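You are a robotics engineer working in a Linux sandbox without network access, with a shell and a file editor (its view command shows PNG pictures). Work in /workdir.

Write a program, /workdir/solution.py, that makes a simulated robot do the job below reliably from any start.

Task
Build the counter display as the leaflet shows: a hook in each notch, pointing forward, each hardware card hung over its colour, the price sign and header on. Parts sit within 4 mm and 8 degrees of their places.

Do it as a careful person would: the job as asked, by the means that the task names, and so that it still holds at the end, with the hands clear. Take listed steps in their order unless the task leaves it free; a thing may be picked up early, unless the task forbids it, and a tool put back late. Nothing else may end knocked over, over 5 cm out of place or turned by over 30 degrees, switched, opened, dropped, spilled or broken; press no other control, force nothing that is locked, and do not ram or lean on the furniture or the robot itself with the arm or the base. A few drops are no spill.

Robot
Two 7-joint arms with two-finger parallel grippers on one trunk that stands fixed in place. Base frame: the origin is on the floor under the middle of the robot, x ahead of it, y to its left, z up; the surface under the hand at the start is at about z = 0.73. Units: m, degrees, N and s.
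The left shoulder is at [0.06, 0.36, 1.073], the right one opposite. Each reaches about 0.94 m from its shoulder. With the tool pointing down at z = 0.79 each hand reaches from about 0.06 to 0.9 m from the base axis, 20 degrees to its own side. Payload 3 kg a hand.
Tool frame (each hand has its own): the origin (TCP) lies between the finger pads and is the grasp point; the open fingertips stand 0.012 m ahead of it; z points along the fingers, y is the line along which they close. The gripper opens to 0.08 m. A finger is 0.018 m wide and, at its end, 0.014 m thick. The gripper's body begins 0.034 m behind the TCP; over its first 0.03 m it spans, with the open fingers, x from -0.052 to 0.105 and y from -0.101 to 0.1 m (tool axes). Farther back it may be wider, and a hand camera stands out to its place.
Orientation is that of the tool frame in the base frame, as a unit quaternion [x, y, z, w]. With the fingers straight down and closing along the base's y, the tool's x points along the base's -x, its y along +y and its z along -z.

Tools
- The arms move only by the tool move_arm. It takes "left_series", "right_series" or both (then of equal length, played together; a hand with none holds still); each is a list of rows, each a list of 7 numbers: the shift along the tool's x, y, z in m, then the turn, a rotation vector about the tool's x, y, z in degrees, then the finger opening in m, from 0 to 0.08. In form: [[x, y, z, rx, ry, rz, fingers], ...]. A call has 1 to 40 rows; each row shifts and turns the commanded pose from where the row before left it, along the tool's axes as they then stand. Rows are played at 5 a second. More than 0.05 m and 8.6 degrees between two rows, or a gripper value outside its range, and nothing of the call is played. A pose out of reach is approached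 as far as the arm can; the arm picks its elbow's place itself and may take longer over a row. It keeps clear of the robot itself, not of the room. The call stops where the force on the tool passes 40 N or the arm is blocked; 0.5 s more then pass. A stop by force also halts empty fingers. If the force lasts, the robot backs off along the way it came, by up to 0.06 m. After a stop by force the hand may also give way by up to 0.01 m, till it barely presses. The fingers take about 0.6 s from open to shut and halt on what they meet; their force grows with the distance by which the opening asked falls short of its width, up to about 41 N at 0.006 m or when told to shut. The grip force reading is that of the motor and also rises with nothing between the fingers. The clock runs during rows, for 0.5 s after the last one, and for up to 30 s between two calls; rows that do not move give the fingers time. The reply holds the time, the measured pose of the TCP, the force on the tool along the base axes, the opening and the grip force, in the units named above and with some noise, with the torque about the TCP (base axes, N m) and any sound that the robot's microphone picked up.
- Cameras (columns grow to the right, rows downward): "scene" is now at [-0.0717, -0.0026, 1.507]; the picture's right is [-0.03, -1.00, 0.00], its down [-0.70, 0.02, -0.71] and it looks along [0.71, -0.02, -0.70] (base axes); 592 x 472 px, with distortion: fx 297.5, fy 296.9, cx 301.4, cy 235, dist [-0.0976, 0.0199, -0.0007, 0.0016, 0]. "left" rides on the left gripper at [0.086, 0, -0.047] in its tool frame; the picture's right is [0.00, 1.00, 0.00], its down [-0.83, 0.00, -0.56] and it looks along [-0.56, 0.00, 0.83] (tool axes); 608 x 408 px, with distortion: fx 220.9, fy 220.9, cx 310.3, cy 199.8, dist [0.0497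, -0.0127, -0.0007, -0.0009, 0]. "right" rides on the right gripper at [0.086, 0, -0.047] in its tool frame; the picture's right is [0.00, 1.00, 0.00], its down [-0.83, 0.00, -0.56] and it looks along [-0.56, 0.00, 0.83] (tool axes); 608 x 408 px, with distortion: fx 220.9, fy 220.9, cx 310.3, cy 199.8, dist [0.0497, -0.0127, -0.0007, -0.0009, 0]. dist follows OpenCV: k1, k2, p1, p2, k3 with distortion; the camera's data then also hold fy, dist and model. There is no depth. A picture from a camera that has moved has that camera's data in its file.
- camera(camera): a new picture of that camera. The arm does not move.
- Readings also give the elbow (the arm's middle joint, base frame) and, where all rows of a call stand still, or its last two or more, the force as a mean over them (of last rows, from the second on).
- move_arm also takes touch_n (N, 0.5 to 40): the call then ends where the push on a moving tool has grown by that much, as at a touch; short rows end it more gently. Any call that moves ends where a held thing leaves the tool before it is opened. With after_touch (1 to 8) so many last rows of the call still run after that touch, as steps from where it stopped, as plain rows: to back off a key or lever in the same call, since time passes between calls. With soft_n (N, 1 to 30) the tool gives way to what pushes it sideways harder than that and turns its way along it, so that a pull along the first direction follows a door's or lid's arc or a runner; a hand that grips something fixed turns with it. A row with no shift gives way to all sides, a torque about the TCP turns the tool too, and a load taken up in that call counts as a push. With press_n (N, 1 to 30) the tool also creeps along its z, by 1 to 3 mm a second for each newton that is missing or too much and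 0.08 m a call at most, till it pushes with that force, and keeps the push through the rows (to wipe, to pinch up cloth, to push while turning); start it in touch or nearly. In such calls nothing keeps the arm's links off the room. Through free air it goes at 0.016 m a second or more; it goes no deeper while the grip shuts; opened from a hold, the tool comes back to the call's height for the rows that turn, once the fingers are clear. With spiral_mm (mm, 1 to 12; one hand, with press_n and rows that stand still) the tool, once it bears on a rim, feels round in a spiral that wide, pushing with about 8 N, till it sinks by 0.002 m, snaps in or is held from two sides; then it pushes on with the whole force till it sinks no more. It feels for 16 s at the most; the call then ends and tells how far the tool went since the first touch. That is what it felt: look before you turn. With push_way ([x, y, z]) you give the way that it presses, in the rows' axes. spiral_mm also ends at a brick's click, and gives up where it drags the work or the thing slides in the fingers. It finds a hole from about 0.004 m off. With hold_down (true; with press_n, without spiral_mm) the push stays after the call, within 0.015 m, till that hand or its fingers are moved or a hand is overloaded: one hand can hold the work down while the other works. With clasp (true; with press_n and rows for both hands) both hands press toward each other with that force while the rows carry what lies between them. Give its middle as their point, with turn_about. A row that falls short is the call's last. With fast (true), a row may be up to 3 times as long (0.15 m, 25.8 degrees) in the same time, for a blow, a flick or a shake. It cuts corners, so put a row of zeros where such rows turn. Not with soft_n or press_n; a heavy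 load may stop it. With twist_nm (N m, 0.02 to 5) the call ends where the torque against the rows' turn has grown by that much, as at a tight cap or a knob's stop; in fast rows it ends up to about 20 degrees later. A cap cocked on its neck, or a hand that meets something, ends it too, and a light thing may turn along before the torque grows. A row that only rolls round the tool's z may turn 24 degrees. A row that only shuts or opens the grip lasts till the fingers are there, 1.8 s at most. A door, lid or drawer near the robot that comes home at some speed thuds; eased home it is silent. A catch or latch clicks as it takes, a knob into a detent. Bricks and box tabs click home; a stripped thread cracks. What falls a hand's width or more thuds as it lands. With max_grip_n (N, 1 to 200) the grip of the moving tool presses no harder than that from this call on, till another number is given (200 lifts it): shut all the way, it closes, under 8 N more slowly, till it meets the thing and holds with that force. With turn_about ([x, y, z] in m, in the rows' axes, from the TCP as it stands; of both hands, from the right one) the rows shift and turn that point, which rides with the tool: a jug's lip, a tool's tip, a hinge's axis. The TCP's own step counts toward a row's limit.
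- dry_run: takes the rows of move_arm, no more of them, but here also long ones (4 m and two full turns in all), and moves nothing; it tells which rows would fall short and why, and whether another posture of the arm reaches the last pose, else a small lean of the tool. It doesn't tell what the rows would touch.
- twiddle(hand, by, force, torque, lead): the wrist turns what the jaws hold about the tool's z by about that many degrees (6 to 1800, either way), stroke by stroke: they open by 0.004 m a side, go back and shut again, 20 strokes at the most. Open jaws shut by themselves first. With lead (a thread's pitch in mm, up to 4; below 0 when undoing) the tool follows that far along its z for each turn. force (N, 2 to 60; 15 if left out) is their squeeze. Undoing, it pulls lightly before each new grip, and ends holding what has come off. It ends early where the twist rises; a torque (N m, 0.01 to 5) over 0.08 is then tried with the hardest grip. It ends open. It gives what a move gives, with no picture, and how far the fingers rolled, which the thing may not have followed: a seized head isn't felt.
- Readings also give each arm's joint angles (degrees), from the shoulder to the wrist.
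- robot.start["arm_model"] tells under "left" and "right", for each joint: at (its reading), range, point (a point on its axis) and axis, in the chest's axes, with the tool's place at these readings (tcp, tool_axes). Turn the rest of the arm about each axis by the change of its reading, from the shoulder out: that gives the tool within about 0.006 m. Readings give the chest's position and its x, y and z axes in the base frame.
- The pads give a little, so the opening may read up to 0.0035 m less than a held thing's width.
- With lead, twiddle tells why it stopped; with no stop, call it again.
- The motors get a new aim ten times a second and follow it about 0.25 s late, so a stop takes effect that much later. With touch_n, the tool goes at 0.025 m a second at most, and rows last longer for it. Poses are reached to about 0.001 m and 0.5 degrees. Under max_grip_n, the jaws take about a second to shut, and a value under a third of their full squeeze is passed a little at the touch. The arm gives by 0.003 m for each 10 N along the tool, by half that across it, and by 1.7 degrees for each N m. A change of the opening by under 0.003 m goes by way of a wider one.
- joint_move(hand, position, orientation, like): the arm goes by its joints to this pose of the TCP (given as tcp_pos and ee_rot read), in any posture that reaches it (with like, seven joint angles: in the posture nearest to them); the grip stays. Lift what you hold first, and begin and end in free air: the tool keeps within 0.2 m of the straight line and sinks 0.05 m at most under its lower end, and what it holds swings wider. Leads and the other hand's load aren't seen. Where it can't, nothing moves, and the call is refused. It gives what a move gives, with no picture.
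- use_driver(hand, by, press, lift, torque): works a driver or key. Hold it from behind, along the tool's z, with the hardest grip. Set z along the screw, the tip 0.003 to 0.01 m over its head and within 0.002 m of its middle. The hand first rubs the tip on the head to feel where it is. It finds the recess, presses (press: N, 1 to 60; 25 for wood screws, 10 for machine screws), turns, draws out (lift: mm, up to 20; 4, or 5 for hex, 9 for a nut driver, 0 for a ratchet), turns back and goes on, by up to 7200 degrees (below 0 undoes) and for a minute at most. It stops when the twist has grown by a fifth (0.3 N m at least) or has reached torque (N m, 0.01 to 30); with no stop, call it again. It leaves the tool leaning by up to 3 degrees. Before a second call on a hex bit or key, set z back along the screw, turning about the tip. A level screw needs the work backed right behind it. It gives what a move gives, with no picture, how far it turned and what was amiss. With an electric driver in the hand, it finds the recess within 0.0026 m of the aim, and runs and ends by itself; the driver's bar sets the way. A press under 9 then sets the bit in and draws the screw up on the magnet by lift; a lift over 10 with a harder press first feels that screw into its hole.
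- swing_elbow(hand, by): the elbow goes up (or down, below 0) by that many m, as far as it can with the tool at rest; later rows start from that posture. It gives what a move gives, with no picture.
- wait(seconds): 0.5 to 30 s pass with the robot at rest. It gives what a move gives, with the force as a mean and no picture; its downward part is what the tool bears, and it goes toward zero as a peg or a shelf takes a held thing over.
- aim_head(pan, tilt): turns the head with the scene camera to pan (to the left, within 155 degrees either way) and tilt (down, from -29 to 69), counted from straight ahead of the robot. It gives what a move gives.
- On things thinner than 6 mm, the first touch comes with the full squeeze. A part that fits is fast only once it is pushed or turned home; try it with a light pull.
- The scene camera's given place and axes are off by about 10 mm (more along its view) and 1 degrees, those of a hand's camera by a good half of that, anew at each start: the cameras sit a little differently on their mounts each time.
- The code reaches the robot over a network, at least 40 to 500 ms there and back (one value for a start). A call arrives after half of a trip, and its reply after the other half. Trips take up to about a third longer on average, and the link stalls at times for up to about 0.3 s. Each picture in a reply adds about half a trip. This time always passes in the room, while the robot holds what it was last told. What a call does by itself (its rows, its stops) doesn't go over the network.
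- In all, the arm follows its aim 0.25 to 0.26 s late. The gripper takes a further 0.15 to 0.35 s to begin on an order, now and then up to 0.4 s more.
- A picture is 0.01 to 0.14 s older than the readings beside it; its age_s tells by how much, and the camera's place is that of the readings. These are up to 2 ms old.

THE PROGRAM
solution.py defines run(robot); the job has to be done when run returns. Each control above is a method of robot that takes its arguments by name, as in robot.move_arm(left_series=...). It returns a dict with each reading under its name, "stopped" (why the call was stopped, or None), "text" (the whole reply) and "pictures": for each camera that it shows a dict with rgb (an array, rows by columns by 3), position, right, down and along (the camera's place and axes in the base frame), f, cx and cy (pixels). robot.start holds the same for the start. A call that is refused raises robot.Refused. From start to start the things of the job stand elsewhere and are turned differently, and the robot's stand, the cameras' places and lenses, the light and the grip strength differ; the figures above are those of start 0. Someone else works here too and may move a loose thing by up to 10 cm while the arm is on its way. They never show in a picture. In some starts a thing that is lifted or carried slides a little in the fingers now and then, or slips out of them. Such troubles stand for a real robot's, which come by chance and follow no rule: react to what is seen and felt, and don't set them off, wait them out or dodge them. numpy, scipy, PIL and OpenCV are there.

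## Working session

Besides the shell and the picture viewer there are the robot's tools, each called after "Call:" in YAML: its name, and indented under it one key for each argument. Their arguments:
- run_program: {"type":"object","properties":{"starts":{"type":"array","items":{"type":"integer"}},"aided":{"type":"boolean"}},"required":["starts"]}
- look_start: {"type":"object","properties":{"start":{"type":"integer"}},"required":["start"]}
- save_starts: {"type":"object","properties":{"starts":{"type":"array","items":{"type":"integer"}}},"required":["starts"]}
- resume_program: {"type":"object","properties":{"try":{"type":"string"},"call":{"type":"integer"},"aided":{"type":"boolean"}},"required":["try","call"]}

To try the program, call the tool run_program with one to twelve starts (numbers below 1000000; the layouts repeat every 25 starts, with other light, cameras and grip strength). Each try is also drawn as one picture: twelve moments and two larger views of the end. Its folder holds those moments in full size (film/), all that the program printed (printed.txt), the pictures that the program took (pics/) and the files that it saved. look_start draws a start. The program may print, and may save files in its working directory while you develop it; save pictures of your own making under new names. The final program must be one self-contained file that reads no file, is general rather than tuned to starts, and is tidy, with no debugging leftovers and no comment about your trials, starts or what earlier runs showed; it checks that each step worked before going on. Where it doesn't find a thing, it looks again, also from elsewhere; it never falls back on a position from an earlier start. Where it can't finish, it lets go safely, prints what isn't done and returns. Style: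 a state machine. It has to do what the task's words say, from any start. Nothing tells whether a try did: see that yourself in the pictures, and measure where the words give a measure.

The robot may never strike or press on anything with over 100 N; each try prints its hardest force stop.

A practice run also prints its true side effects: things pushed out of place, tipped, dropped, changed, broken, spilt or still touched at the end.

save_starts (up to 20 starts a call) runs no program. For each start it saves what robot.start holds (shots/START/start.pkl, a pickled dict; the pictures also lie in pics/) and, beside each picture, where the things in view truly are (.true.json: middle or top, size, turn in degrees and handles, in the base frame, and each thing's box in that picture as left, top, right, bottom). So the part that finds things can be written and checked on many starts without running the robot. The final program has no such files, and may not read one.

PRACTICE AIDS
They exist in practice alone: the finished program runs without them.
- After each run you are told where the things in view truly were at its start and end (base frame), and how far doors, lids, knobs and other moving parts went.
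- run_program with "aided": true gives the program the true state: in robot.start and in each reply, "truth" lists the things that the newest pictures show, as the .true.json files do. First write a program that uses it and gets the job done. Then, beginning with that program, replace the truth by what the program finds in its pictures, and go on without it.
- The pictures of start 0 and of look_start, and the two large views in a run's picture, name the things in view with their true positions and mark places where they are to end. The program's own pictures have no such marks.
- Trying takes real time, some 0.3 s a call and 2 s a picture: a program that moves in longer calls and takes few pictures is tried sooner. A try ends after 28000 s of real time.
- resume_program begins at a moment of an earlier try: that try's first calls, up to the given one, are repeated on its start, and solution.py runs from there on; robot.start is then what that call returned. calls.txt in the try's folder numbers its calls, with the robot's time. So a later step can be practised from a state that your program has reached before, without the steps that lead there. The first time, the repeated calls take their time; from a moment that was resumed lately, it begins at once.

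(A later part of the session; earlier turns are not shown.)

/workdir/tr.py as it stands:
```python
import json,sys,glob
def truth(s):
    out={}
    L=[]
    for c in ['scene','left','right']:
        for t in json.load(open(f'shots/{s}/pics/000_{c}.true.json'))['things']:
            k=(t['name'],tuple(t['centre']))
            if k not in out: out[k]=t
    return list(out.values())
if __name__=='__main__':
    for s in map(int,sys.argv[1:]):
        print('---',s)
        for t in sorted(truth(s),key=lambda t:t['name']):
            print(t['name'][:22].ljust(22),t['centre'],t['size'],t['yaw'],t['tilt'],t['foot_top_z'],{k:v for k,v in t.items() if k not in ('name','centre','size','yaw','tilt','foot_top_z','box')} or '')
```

```bash
cd /workdir; cat > tr2.py <<'E'
from tr import truth
import sys
for key in sys.argv[1:]:
  print('=====',key)
  for s in range(28):
    T=[t for t in truth(s) if key in t['name']]
    print(s,' | '.join('%s %.3f %.3f %.3f y%.0f t%.0f'%(t['name'][0] if key=='card' else '',*t['centre'],t['yaw'],t['tilt']) for t in T))
E
python3 tr2.py board crossbar header hook card
```

```text
===== board
0  0.725 -0.030 0.746 y-90 t0
1  0.725 -0.130 0.746 y-90 t0
2  0.725 -0.130 0.746 y-90 t0
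3  0.725 -0.030 0.746 y-90 t0
4  0.725 -0.030 0.746 y-90 t0
5  0.725 -0.030 0.746 y-90 t0
6  0.725 -0.130 0.746 y-90 t0
7  0.725 -0.030 0.746 y-90 t0
8  0.725 -0.030 0.746 y-90 t0
9  0.725 -0.130 0.746 y-90 t0
10  0.725 -0.030 0.746 y-90 t0
11  0.725 -0.030 0.746 y-90 t0
12  0.725 -0.130 0.746 y-90 t0
13  0.725 -0.030 0.746 y-90 t0
14  0.725 -0.130 0.746 y-90 t0
15  0.725 -0.030 0.746 y-90 t0
16  0.725 -0.080 0.746 y-90 t0
17  0.725 -0.080 0.746 y-90 t0
18  0.725 -0.130 0.746 y-90 t0
19  0.725 -0.130 0.746 y-90 t0
20  0.725 -0.030 0.746 y-90 t0
21  0.725 -0.130 0.746 y-90 t0
22  0.725 -0.130 0.746 y-90 t0
23  0.725 -0.080 0.746 y-90 t0
24  0.725 -0.030 0.746 y-90 t0
25  0.725 -0.030 0.746 y-90 t0
26  0.725 -0.130 0.746 y-90 t0
27  0.725 -0.130 0.746 y-90 t0
===== crossbar
0  0.665 -0.030 0.760 y-90 t0
1  0.665 -0.130 0.760 y-90 t0
2  0.689 -0.230 0.759 y89 t2
3  0.665 -0.030 0.760 y-90 t0
4  0.669 -0.141 0.758 y-88 t2
5  0.665 -0.030 0.760 y-90 t0
6  0.665 -0.130 0.760 y-90 t0
7  0.665 -0.030 0.760 y-90 t0
8  0.647 -0.028 0.760 y-93 t0
9  0.693 -0.019 0.758 y88 t2
10  0.665 -0.030 0.760 y-90 t0
11  0.665 -0.030 0.760 y-90 t0
12  0.665 -0.130 0.760 y-90 t0
13  0.665 -0.030 0.760 y-90 t0
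14  0.665 -0.130 0.760 y-90 t0
15  0.665 -0.030 0.760 y-90 t0
16  0.665 -0.080 0.760 y-90 t0
17  0.665 -0.080 0.760 y-90 t0
18  0.659 -0.193 0.760 y-95 t0
19  0.703 -0.160 0.756 y-89 t26
20  0.665 -0.030 0.760 y-90 t0
21  0.659 0.012 0.758 y86 t2
22  0.665 -0.130 0.760 y-90 t0
23  0.886 -0.093 0.752 y-90 t0
24  0.665 -0.030 0.760 y-90 t0
25  0.665 -0.030 0.760 y-90 t0
26  0.665 -0.130 0.760 y-90 t0
27  0.689 -0.230 0.759 y89 t2
===== header
0  0.544 0.103 0.768 y-86 t2
1  0.575 -0.251 0.773 y87 t0
2  0.600 -0.130 0.773 y-90 t0
3  0.600 -0.030 0.773 y-90 t0
4  0.599 -0.062 0.773 y89 t0
5  0.626 0.088 0.773 y-91 t0
6  0.600 -0.130 0.773 y-90 t0
7  0.563 -0.203 0.773 y-87 t0
8  0.589 -0.006 0.773 y-90 t0
9  0.600 -0.130 0.773 y-90 t0
10  0.606 -0.001 0.773 y-95 t0
11  0.619 0.112 0.773 y86 t0
12  0.536 -0.149 0.763 y91 t0
13  0.600 -0.030 0.773 y-90 t0
14  0.601 -0.096 0.773 y-96 t0
15  0.610 0.004 0.773 y-88 t0
16  0.600 -0.080 0.773 y-90 t0
17  0.568 0.017 0.773 y92 t0
18  0.602 -0.098 0.773 y88 t0
19  0.600 -0.130 0.773 y-90 t0
20  0.569 -0.160 0.773 y89 t0
21  0.600 -0.130 0.773 y-90 t0
22  0.600 -0.130 0.773 y-90 t0
23  0.600 -0.080 0.773 y-90 t0
24  0.600 -0.030 0.773 y-90 t0
25  0.544 0.102 0.768 y-86 t2
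26  0.575 -0.251 0.773 y87 t0
27  0.600 -0.130 0.773 y-90 t0
===== hook
0  0.699 0.174 0.752 y86 t0 |  0.886 0.303 0.752 y-176 t0 |  0.661 0.363 0.752 y-132 t0 |  0.836 0.397 0.752 y108 t0
1  0.800 0.275 0.752 y-58 t0 |  0.720 0.153 0.752 y-105 t0 |  0.666 0.401 0.742 y-137 t0 |  0.581 0.172 0.752 y176 t0
2  0.752 0.163 0.752 y-147 t0 |  0.592 0.164 0.752 y30 t0 |  0.884 0.246 0.760 y-66 t30 |  0.620 0.273 0.752 y-96 t0
3  0.766 0.297 0.752 y-172 t0 |  0.665 0.479 0.742 y-83 t0 |  0.887 0.476 0.742 y80 t0 |  0.515 0.172 0.738 y-39 t90
4  0.728 0.237 0.752 y28 t0 |  0.561 0.203 0.752 y-25 t0 |  0.934 0.297 0.742 y139 t0 |  0.735 0.174 0.752 y86 t0
5  0.529 0.207 0.738 y-113 t90 |  0.630 0.349 0.752 y-99 t0 |  0.793 0.405 0.752 y84 t0 |  0.887 0.283 0.760 y-36 t30
6  0.838 0.249 0.752 y139 t0 |  0.632 0.299 0.752 y161 t0 |  0.863 0.136 0.752 y174 t0 |  0.618 0.400 0.742 y159 t0
7  0.941 0.294 0.742 y40 t0 |  0.715 0.370 0.752 y46 t0 |  0.663 0.224 0.752 y-173 t0 |  0.618 0.263 0.752 y-173 t0
8  0.675 0.202 0.752 y71 t0 |  0.758 0.290 0.752 y8 t0 |  0.599 0.370 0.752 y-105 t0 |  0.784 0.453 0.742 y-83 t0
9  0.558 0.007 0.752 y-172 t0 |  0.876 0.161 0.752 y5 t0 |  0.683 0.199 0.752 y68 t0 |  0.609 0.139 0.752 y86 t0
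10  0.666 0.464 0.742 y151 t0 |  0.815 0.340 0.752 y-105 t0 |  0.637 0.279 0.752 y-15 t0 |  0.568 0.265 0.752 y151 t0
11  0.538 0.174 0.738 y-96 t90 |  0.927 0.272 0.742 y-179 t0 |  0.716 0.330 0.752 y92 t0 |  0.651 0.414 0.752 y-109 t0
12  0.821 0.305 0.752 y146 t0 |  0.672 0.217 0.752 y168 t0 |  0.712 0.374 0.742 y169 t0 |  0.600 0.175 0.752 y-35 t0
13  0.659 0.438 0.738 y163 t90 |  0.775 0.262 0.752 y-2 t0 |  0.718 0.181 0.752 y70 t0 |  0.834 0.341 0.752 y86 t0
14  0.603 0.128 0.752 y-106 t0 |  0.834 0.265 0.752 y-77 t0 |  0.675 0.189 0.752 y8 t0 |  0.664 0.268 0.752 y77 t0
15  0.762 0.214 0.752 y2 t0 |  0.680 0.490 0.742 y-129 t0 |  0.693 0.359 0.752 y-71 t0 |  0.854 0.335 0.752 y112 t0
16  0.803 0.193 0.752 y85 t0 |  0.722 0.341 0.752 y88 t0 |  0.630 0.170 0.752 y-177 t0 |  0.608 0.268 0.752 y124 t0
17  0.715 0.376 0.752 y179 t0 |  0.763 0.361 0.752 y156 t0 |  0.855 0.309 0.752 y-24 t0 |  0.701 0.171 0.752 y-2 t0
18  0.702 0.216 0.752 y-80 t0 |  0.936 0.199 0.738 y96 t90 |  0.820 0.273 0.752 y47 t0 |  0.527 0.124 0.738 y-73 t90
19  0.593 0.140 0.752 y-75 t0 |  0.927 0.208 0.746 y94 t8 |  0.745 0.119 0.752 y-7 t0 |  0.750 0.265 0.752 y5 t0
20  0.603 0.336 0.752 y-69 t0 |  0.536 0.057 0.742 y13 t0 |  0.875 0.223 0.752 y176 t0 |  0.593 0.260 0.752 y66 t0
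21  0.628 0.382 0.742 y164 t0 |  0.708 0.249 0.752 y59 t0 |  0.801 0.241 0.752 y64 t0 |  0.599 0.165 0.752 y167 t0
22  0.644 0.081 0.752 y-117 t0 |  0.660 0.136 0.752 y95 t0 |  0.811 0.303 0.752 y-116 t0 |  0.705 0.309 0.752 y105 t0
23  0.832 0.297 0.752 y86 t0 |  0.602 0.169 0.752 y148 t0 |  0.685 0.130 0.752 y77 t0 |  0.650 0.319 0.752 y-42 t0
24  0.885 0.352 0.752 y-165 t0 |  0.675 0.405 0.752 y-140 t0 |  0.812 0.168 0.752 y-98 t0 |  0.708 0.167 0.752 y-178 t0
25  0.699 0.173 0.752 y85 t0 |  0.886 0.303 0.752 y-176 t0 |  0.661 0.362 0.752 y-132 t0 |  0.836 0.397 0.752 y108 t0
26  0.800 0.275 0.752 y-58 t0 |  0.720 0.152 0.752 y-105 t0 |  0.666 0.400 0.742 y-137 t0 |  0.581 0.172 0.752 y176 t0
27  0.752 0.162 0.752 y-147 t0 |  0.592 0.163 0.752 y30 t0 |  0.884 0.246 0.760 y-66 t30 |  0.620 0.273 0.752 y-96 t0
===== card
0 r 0.920 -0.284 0.739 y-32 t88 | y 0.667 -0.393 0.747 y175 t90 | b 0.703 -0.453 0.748 y117 t88 | g 0.855 -0.368 0.747 y171 t90
1 r 0.665 -0.352 0.747 y-11 t90 | y 0.912 -0.348 0.742 y-157 t90 | b 0.853 -0.411 0.747 y-20 t90 | g 0.594 -0.497 0.747 y90 t90
2 r 0.846 -0.149 0.762 y-73 t67 | y 0.665 -0.548 0.747 y170 t90 | b 0.570 -0.456 0.747 y-8 t90 | g 0.728 -0.448 0.750 y-75 t84
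3 r 0.550 -0.371 0.746 y118 t78 | y 0.867 -0.276 0.747 y21 t90 | b 0.665 -0.330 0.747 y-177 t90 | g 0.892 -0.424 0.747 y155 t90
4 r 0.859 -0.247 0.747 y35 t90 | y 0.790 -0.330 0.750 y30 t87 | b 0.810 -0.480 0.744 y40 t102 | g 0.542 -0.327 0.744 y80 t76
5 r 0.823 -0.222 0.772 y-10 t47 | y 0.541 -0.244 0.743 y13 t90 | b 0.709 -0.189 0.747 y0 t90 | g 0.909 -0.372 0.743 y-14 t90
6 r 0.645 -0.361 0.747 y-84 t90 | y 0.769 -0.371 0.747 y-27 t90 | b 0.690 -0.509 0.750 y86 t84 | g 0.907 -0.470 0.743 y-2 t90
7 r 0.885 -0.270 0.747 y155 t90 | y 0.746 -0.325 0.749 y-111 t86 | b 0.659 -0.304 0.747 y-2 t90 | g 0.878 -0.405 0.747 y-123 t90
8 r 0.904 -0.287 0.745 y127 t102 | y 0.886 -0.178 0.747 y-9 t90 | b 0.895 -0.362 0.747 y134 t90 | g 0.548 -0.220 0.745 y91 t76
9 r 0.896 -0.475 0.747 y-145 t80 | y 0.565 -0.411 0.747 y118 t90 | b 0.628 -0.528 0.747 y144 t90 | g 0.768 -0.506 0.747 y3 t90
10 r 0.646 -0.408 0.747 y115 t90 | y 0.879 -0.166 0.747 y-176 t90 | b 0.766 -0.360 0.747 y171 t90 | g 0.568 -0.221 0.747 y-164 t90
11 r 0.639 -0.400 0.747 y-79 t90 | y 0.919 -0.296 0.740 y-56 t87 | b 0.761 -0.391 0.747 y172 t90 | g 0.590 -0.214 0.747 y-180 t90
12 r 0.577 -0.452 0.747 y0 t90 | y 0.628 -0.540 0.747 y-23 t90 | b 0.888 -0.382 0.747 y120 t90 | g 0.635 -0.356 0.747 y-131 t90
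13 r 0.586 -0.304 0.786 y-42 t0 | y 0.920 -0.321 0.737 y179 t90 | b 0.858 -0.309 0.747 y-15 t90 | g 0.595 -0.242 0.747 y-172 t90
14 r 0.752 -0.505 0.747 y167 t90 | y 0.872 -0.356 0.747 y152 t90 | b 0.551 -0.356 0.747 y96 t75 | g 0.582 -0.420 0.747 y8 t90
15 r 0.759 -0.478 0.747 y-6 t90 | y 0.663 -0.266 0.747 y1 t90 | b 0.660 -0.407 0.747 y-1 t90 | g 0.867 -0.258 0.747 y90 t90
16 r 0.898 -0.198 0.746 y-64 t77 | y 0.854 -0.478 0.747 y162 t90 | b 0.641 -0.475 0.747 y91 t90 | g 0.884 -0.257 0.747 y-62 t90
17 r 0.539 -0.242 0.742 y-79 t110 | y 0.618 -0.468 0.747 y-149 t90 | b 0.581 -0.359 0.747 y5 t90 | g 0.851 -0.456 0.747 y162 t90
18 r 0.740 -0.534 0.747 y-62 t90 | y 0.901 -0.531 0.744 y180 t90 | b 0.528 -0.244 0.738 y117 t85 | g 0.762 -0.384 0.747 y-1 t90
19 r 0.600 -0.341 0.747 y106 t90 | y 0.592 -0.476 0.747 y-143 t90 | b 0.536 -0.362 0.743 y-162 t92 | g 0.738 -0.549 0.747 y-107 t90
20 r 0.629 -0.401 0.747 y-68 t90 | y 0.901 -0.403 0.746 y-51 t79 | b 0.770 -0.252 0.747 y-26 t90 | g 0.680 -0.232 0.747 y100 t90
21 r 0.878 -0.111 0.747 y-167 t90 | y 0.564 -0.331 0.747 y76 t90 | b 0.761 -0.364 0.747 y-24 t90 | g 0.674 -0.554 0.747 y104 t90
22 r 0.680 -0.443 0.752 y103 t90 | y 0.763 -0.389 0.747 y21 t90 | b 0.887 -0.328 0.747 y127 t90 | g 0.642 -0.337 0.747 y122 t90
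23 r 0.867 -0.356 0.747 y-163 t90 | y 0.849 -0.475 0.747 y-26 t90 | b 0.675 -0.173 0.748 y-107 t89 | g 0.758 -0.464 0.747 y28 t90
24 r 0.562 -0.354 0.747 y4 t90 | y 0.760 -0.385 0.747 y-30 t90 | b 0.829 -0.484 0.743 y73 t95 | g 0.546 -0.255 0.744 y11 t86
25 r 0.920 -0.284 0.739 y-32 t88 | y 0.667 -0.393 0.747 y175 t90 | b 0.703 -0.453 0.748 y117 t88 | g 0.855 -0.368 0.747 y171 t90
26 r 0.665 -0.352 0.747 y-11 t90 | y 0.912 -0.349 0.742 y-157 t90 | b 0.853 -0.411 0.747 y-20 t90 | g 0.594 -0.497 0.747 y90 t90
27 r 0.846 -0.150 0.762 y-73 t67 | y 0.665 -0.548 0.747 y170 t90 | b 0.570 -0.456 0.747 y-8 t90 | g 0.728 -0.448 0.750 y-75 t84
```

```bash
cd /workdir; cat > solution.py <<'E'
import numpy as np, pickle, time, os, sys
from scipy.spatial.transform import Rotation as Rot
def look_R(zdir, xhint):
    z=np.array(zdir,float); z/=np.linalg.norm(z)
    x=np.array(xhint,float); x-=z*(x@z); x/=np.linalg.norm(x)
    return np.column_stack([x,np.cross(z,x),z])
def run(robot):
    print(os.getcwd(), os.listdir('.'), os.path.exists('/workdir/tr.py'), os.cpu_count(), sys.version)
    print([m for m in dir(robot) if not m.startswith('_')])
    st=[robot.start]; log=[]
    def pose(h): return np.array(st[0][h+'_tcp_pos']), Rot.from_quat(st[0][h+'_ee_rot']).as_matrix()
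    def go(h,p,R,g=0.08):
        p0,R0=pose(h)
        rv=Rot.from_matrix(R0.T@R).as_rotvec()
        n=int(max(1,np.ceil(np.linalg.norm(p-p0)/0.04),np.ceil(np.degrees(np.linalg.norm(rv))/8)))
        rows=[]
        for i in range(n):
            Ri=R0@Rot.from_rotvec(rv*i/n).as_matrix()
            rows.append([*map(float,Ri.T@(p-p0)/n),*map(float,np.degrees(rv)/n),g])
        t=time.time()
        r=robot.move_arm(**{h+'_series':rows}); st[0]=r
        p1,R1=pose(h)
        print(h,'err mm',np.round((p1-p)*1000,1),'deg',np.round(np.degrees(Rot.from_matrix(R1@R.T).as_rotvec()),2),r['stopped'],list(r['pictures']),r['t'],round(time.time()-t,2), r[h+'_joint angles'])
        return r
    def snap(h):
        t=time.time()
        r=robot.camera(camera=h); log.append((h,{k:v for k,v in r.items()})); print('snap',round(time.time()-t,2),list(r.keys())[:40] if len(log)==1 else '')
    def tool(pitch,yaw=0):
        return Rot.from_euler('z',yaw,degrees=True).as_matrix()@Rot.from_euler('y',-pitch,degrees=True).as_matrix()@np.diag([-1.,1,-1])
    r=go('right',np.array([0.7,-0.15,1.0]),tool(20)); print(r['text']); snap('right')
    go('right',np.array([0.85,-0.10,1.03]),tool(25,10)); snap('right')
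    go('right',np.array([0.85,-0.10,0.95]),tool(35,10)); snap('right')
    go('right',np.array([0.78,-0.15,0.86]),tool(0,0)); snap('right')
    go('right',np.array([0.70,-0.15,0.86]),tool(-20,0)); snap('right')
    go('right',np.array([0.62,-0.15,0.86]),tool(0,0)); snap('right')
    go('right',np.array([0.62,-0.35,0.84]),tool(0,0)); snap('right')
    go('right',np.array([0.55,-0.35,0.84]),tool(20,0)); snap('right')
    go('right',np.array([0.82,-0.30,0.80]),tool(0,0)); snap('right')
    go('right',np.array([0.6,-0.3,1.0]),tool(0,0)); snap('right')
    go('left',np.array([0.7,0.25,0.9]),tool(30,0)); snap('left')
    go('left',np.array([0.73,0.28,0.78]),tool(20,0)); snap('left')
    go('left',np.array([0.62,0.47,0.80]),tool(0,0)); snap('left')
    go('left',np.array([0.52,0.19,0.84]),tool(-20,0)); snap('left')
    print(robot.dry_run(left_series=[[-0.5,0,0,0,0,0,0.08]])['text'])
    pickle.dump(log,open('log.pkl','wb'))
E
```

```text
(no output)
```

Call:
run_program:
  starts: [3]
  aided: true

```text
start 3: the program ran to its end; ended at 31 s after 29 calls; force stops 0; side effects: none; picture: runs/004_start3/film.png
truly, at the start (base frame, m): display post middle [0.825, 0.21, 0.835], turned -90.0 degrees; display post middle [0.825, 0.29, 0.835], turned -90.0 degrees; display crossbar middle [0.665, -0.03, 0.76], turned -90.0 degrees; display hook middle [0.766, 0.297, 0.752], turned -172.0 degrees; display hook middle [0.665, 0.479, 0.742], turned -83.0 degrees; display hook middle [0.887, 0.476, 0.742], turned 80.0 degrees; display hook middle [0.515, 0.172, 0.738], turned -39.0 degrees; red hardware card middle [0.55, -0.371, 0.746], turned 118.0 degrees; yellow hardware card middle [0.867, -0.276, 0.747], turned 21.0 degrees; blue hardware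 card middle [0.665, -0.33, 0.747], turned -177.0 degrees; green hardware card middle [0.892, -0.424, 0.747], turned 155.0 degrees; price sign middle [0.625, -0.33, 0.761], turned -90.0 degrees; header sign middle [0.6, -0.03, 0.773], turned -90.0 degrees; counter display board middle [0.725, -0.03, 0.746], turned -90.0 degrees; display plinth middle [0.787, -0.03, 0.766], turned -90.0 degrees
truly, at the end (base frame, m): display post middle [0.825, 0.21, 0.835], turned -90.0 degrees; display crossbar middle [0.665, -0.03, 0.76], turned -90.0 degrees; display hook middle [0.722, 0.344, 0.752], turned 154.0 degrees; display hook middle [0.665, 0.479, 0.742], turned -83.0 degrees; display hook middle [0.887, 0.476, 0.742], turned 80.0 degrees; display hook middle [0.515, 0.172, 0.738], turned -39.0 degrees; red hardware card middle [0.55, -0.371, 0.746], turned 118.0 degrees; yellow hardware card middle [0.867, -0.276, 0.747], turned 21.0 degrees; blue hardware card middle [0.665, -0.33, 0.747], turned -177.0 degrees; green hardware card middle [0.892, -0.424, 0.747], turned 155.0 degrees; price sign middle [0.625, -0.33, 0.761], turned -90.0 degrees; header sign middle [0.6, -0.03, 0.773], turned -90.0 degrees; counter display board middle [0.725, -0.03, 0.746], turned -90.0 degrees; display plinth middle [0.787, -0.03, 0.766], turned -90.0 degrees
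torque: [0.03, -0.01, -0.02]
left_grip_width: 0.0799
left_grasp_force: 0.0
left_joint angles: [4.0, -3.6, 6.0, 126.2, 0.4, 57.4, 9.6]
left_elbow: [0.1213, 0.3497, 1.3946]
right_tcp_pos: [0.7001, -0.1493, 1.0017]
right_ee_rot: [0.0, 0.985, 0.001, 0.173]
right_ft_force: [-1.2, 0.0, 0.4]
right_ft_torque: [0.03, 0.03, 0.0]
right_grip_width: 0.0798
right_grasp_force: 0.1
right_joint angles: [15.4, 17.8, 3.6, 111.4, -13.6, 32.5, 28.9]
right_elbow: [0.2257, -0.3078, 1.3492]
right joints allow a turn about the tool's z of: [130.0, -260.0]
chest position: [-0.0003, -0.0003, 1.0732]
chest axes: [[1.0, 0.0, 0.0002], [0.0, 1.0, 0.0001], [-0.0002, -0.0001, 1.0]]
head pan, tilt: [3.7, 43.6]
snap 1.24 ['stopped', 'text', 'taken', 'truth', 'pictures']
right err mm [-0.8  0.4 -0.9] deg [0.11 0.2  0.02] None [] 3.6 1.7 [14.4, 43.8, 6.5, 67.8, -11.3, 44.4, 14.7]
snap 1.19 
right err mm [0.2 0.6 1.5] deg [-0.21 -0.21  0.28] None [] 5.2 1.16 [16.7, 45.9, 1.6, 80.3, -16.6, 19.5, 21.1]
snap 1.5 
right err mm [ 0.4 -1.2 -1.7] deg [ 0.23 -0.11 -0.46] None [] 7.4 1.13 [11.6, 50.8, 6.5, 73.1, -5.9, 56.3, 19.4]
snap 1.26 
right err mm [ 0.5 -1.1  0.3] deg [-0.13 -0.19 -0.09] None [] 9.0 0.96 [10.1, 48.5, 9.1, 74.7, -1.3, 76.2, 17.9]
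snap 1.11 
right err mm [ 1.1 -0.5  1.5] deg [0.11 0.23 0.23] None [] 10.7 1.55 [12.5, 26.0, 8.1, 116.5, -5.6, 38.0, 23.9]
snap 1.4 
right err mm [ 0.9  1.1 -0.6] deg [-0.23  0.23  0.  ] None [] 12.9 1.46 [-2.9, 23.5, 4.0, 124.8, -3.4, 31.9, 3.6]
snap 1.15 
right err mm [-1.7 -1.8  0.8] deg [ 0.13 -0.39 -0.09] None [] 14.6 1.12 [2.4, 15.0, -3.0, 151.0, -8.0, -6.4, 8.0]
snap 1.06 
right err mm [0.3 0.6 0.1] deg [-0.34  0.11  0.34] None [] 17.8 1.63 [2.6, 59.6, 3.1, 65.7, -3.7, 54.9, 6.0]
snap 1.35 
right err mm [ 1.1 -0.3 -2.3] deg [ 0.11  0.23 -0.11] None [] 21.2 1.67 [1.3, 4.4, 5.1, 124.5, -0.4, 51.3, 6.6]
snap 1.05 
left err mm [-1.8  0.  -1.5] deg [-0.06  0.09  0.22] None [] 23.4 1.22 [15.1, 24.6, -8.3, 124.3, -25.8, 1.8, 34.2]
snap 1.28 
left err mm [2.  1.4 0.1] deg [ 0.04 -0.04 -0.23] None [] 25.3 1.16 [2.4, 42.9, 2.5, 109.4, -21.0, 8.3, 24.0]
snap 0.89 
left err mm [-1.1 -2.3  0.5] deg [ 0.11 -0.23  0.11] None [] 27.7 1.35 [-24.8, 30.3, 13.0, 122.2, -13.9, 28.5, -1.2]
snap 0.99 
left err mm [-0.2  1.7  2.4] deg [-0.02  0.28 -0.11] None [] 30.3 1.37 [-7.3, 23.4, 25.7, 124.8, -4.6, 53.4, 21.5]
snap 1.44 
left hand would fall short: row 1 (row 1: the arm is stretched; short by 0.241 m and 0.0 degrees; no clear posture reaches the last pose from here)
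```

```bash
cd /workdir; ls -R runs/004_start3 | head -80; cat runs/004_start3/printed.txt | head -40; cat runs/004_start3/calls.txt | head; ls
```

```text
runs/004_start3:
calls.txt
film
film.png
log.pkl
pics
printed.txt
solution.py

runs/004_start3/film:
00_0s.png
01_5s.png
02_5s.png
03_11s.png
04_11s.png
05_18s.png
06_18s.png
07_23s.png
08_23s.png
09_30s.png
10_30s.png
11_31s.png

runs/004_start3/pics:
000_left.json
000_left.png
000_right.json
000_right.png
000_scene.json
000_scene.png
002_right.json
002_right.png
004_right.json
004_right.png
007_right.json
007_right.png
009_right.json
009_right.png
011_right.json
011_right.png
014_right.json
014_right.png
016_right.json
016_right.png
018_right.json
018_right.png
021_right.json
021_right.png
023_right.json
023_right.png
026_left.json
026_left.png
028_left.json
028_left.png
030_left.json
030_left.png
033_left.json
033_left.png
/workdir/runs/004_start3 ['.link', 'solution.py', 'printed.txt', 'pics'] True 2 3.13.15 (main, Aug  5 2026, 12:25:43) [GCC 15.3.0]
['Refused', 'start']
right err mm [0.1 0.7 1.7] deg [0.11 0.08 0.02] None [] 1.4 1.2 [15.4, 17.8, 3.6, 111.4, -13.6, 32.5, 28.9]
t: 1.4
left_tcp_pos: [0.5708, 0.2699, 1.049]
left_ee_rot: [0.001, 1.0, 0.0, 0.0]
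left_ft_force: [-0.5, 0.5, 0.4]
left_ft_torque: [0.03, -0.01, -0.02]
left_grip_width: 0.0799
left_grasp_force: 0.0
left_joint angles: [4.0, -3.6, 6.0, 126.2, 0.4, 57.4, 9.6]
left_elbow: [0.1213, 0.3497, 1.3946]
right_tcp_pos: [0.7001, -0.1493, 1.0017]
right_ee_rot: [0.0, 0.985, 0.001, 0.173]
right_ft_force: [-1.2, 0.0, 0.4]
right_ft_torque: [0.03, 0.03, 0.0]
right_grip_width: 0.0798
right_grasp_force: 0.1
right_joint angles: [15.4, 17.8, 3.6, 111.4, -13.6, 32.5, 28.9]
right_elbow: [0.2257, -0.3078, 1.3492]
right joints allow a turn about the tool's z of: [130.0, -260.0]
chest position: [-0.0003, -0.0003, 1.0732]
chest axes: [[1.0, 0.0, 0.0002], [0.0, 1.0, 0.0001], [-0.0002, -0.0001, 1.0]]
head pan, tilt: [3.7, 43.6]
snap 1.24 ['stopped', 'text', 'taken', 'truth', 'pictures']
right err mm [-0.8  0.4 -0.9] deg [0.11 0.2  0.02] None [] 3.6 1.7 [14.4, 43.8, 6.5, 67.8, -11.3, 44.4, 14.7]
snap 1.19 
right err mm [0.2 0.6 1.5] deg [-0.21 -0.21  0.28] None [] 5.2 1.16 [16.7, 45.9, 1.6, 80.3, -16.6, 19.5, 21.1]
snap 1.5 
right err mm [ 0.4 -1.2 -1.7] deg [ 0.23 -0.11 -0.46] None [] 7.4 1.13 [11.6, 50.8, 6.5, 73.1, -5.9, 56.3, 19.4]
snap 1.26 
right err mm [ 0.5 -1.1  0.3] deg [-0.13 -0.19 -0.09] None [] 9.0 0.96 [10.1, 48.5, 9.1, 74.7, -1.3, 76.2, 17.9]
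snap 1.11 
right err mm [ 1.1 -0.5  1.5] deg [0.11 0.23 0.23] None [] 10.7 1.55 [12.5, 26.0, 8.1, 116.5, -5.6, 38.0, 23.9]
snap 1.4 
right err mm [ 0.9  1.1 -0.6] deg [-0.23  0.23  0.  ] None [] 12.9 1.46 [-2.9, 23.5, 4.0, 124.8, -3.4, 31.9, 3.6]
snap 1.15 
right err mm [-1.7 -1.8  0.8] deg [ 0.13 -0.39 -0.09] None [] 14.6 1.12 [2.4, 15.0, -3.0, 151.0, -8.0, -6.4, 8.0]
snap 1.06 
right err mm [0.3 0.6 0.1] deg [-0.34  0.11  0.34] None [] 17.8 1.63 [2.6, 59.6, 3.1, 65.7, -3.7, 54.9, 6.0]
1 1.4 s move_arm
2 1.6 s camera
3 3.6 s move_arm
4 3.8 s camera
5 5.2 s move_arm
6 5.4 s camera
7 7.4 s move_arm
8 7.6 s camera
9 9.0 s move_arm
10 9.2 s camera
pics
runs
shots
solution.py
start0
tr.py
tr2.py
up.py
v
```

View /workdir/runs/004_start3/film.png

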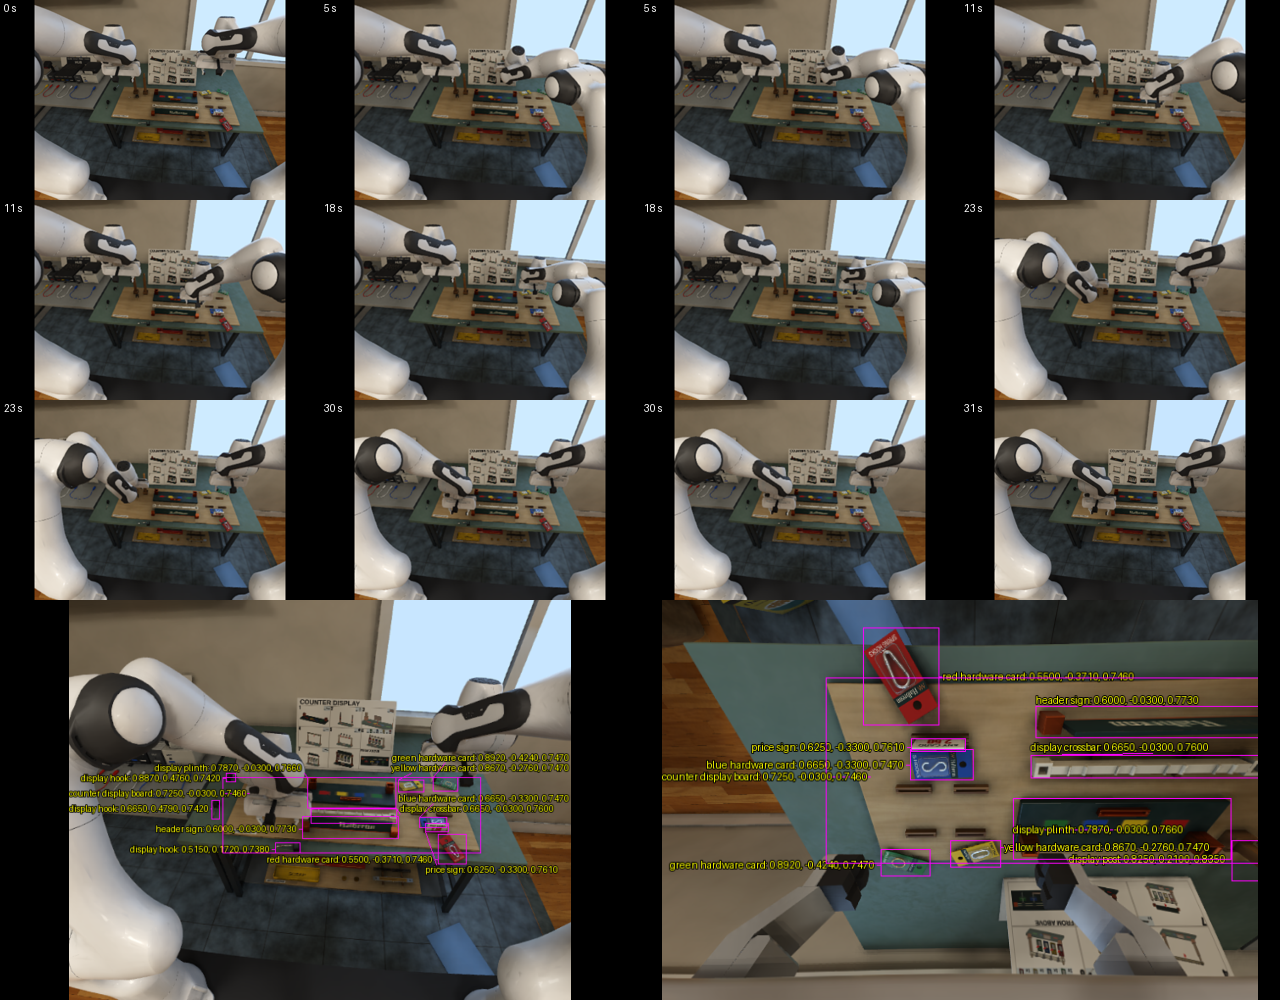

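```bash
cd /workdir; cat > mon.py <<'E'
import sys,cv2,numpy as np
# mon.py out cols scale rot files...
out,cols,s,rot=sys.argv[1],int(sys.argv[2]),float(sys.argv[3]),int(sys.argv[4])
ims=[]
for f in sys.argv[5:]:
    im=cv2.imread(f)
    if rot: im=im[::-1,::-1]
    im=cv2.resize(im,None,fx=s,fy=s,interpolation=cv2.INTER_CUBIC)
    cv2.putText(im,f.split('/')[-1],(4,14),0,0.5,(0,255,255),1)
    ims.append(im)
H=max(i.shape[0] for i in ims);W=max(i.shape[1] for i in ims)
ims=[np.pad(i,((0,H-i.shape[0]),(0,W-i.shape[1]),(0,0))) for i in ims]
while len(ims)%cols: ims.append(np.zeros_like(ims[0]))
cv2.imwrite(out,np.vstack([np.hstack(ims[i:i+cols]) for i in range(0,len(ims),cols)]))
E
P=runs/004_start3/pics
python3 mon.py v/a.png 1 2.5 1 $P/004_right.png
python3 mon.py v/b.png 1 2.5 1 $P/007_right.png
python3 mon.py v/c.png 2 1.6 1 $P/009_right.png $P/011_right.png $P/014_right.png $P/016_right.png
```

```text
(no output)
```

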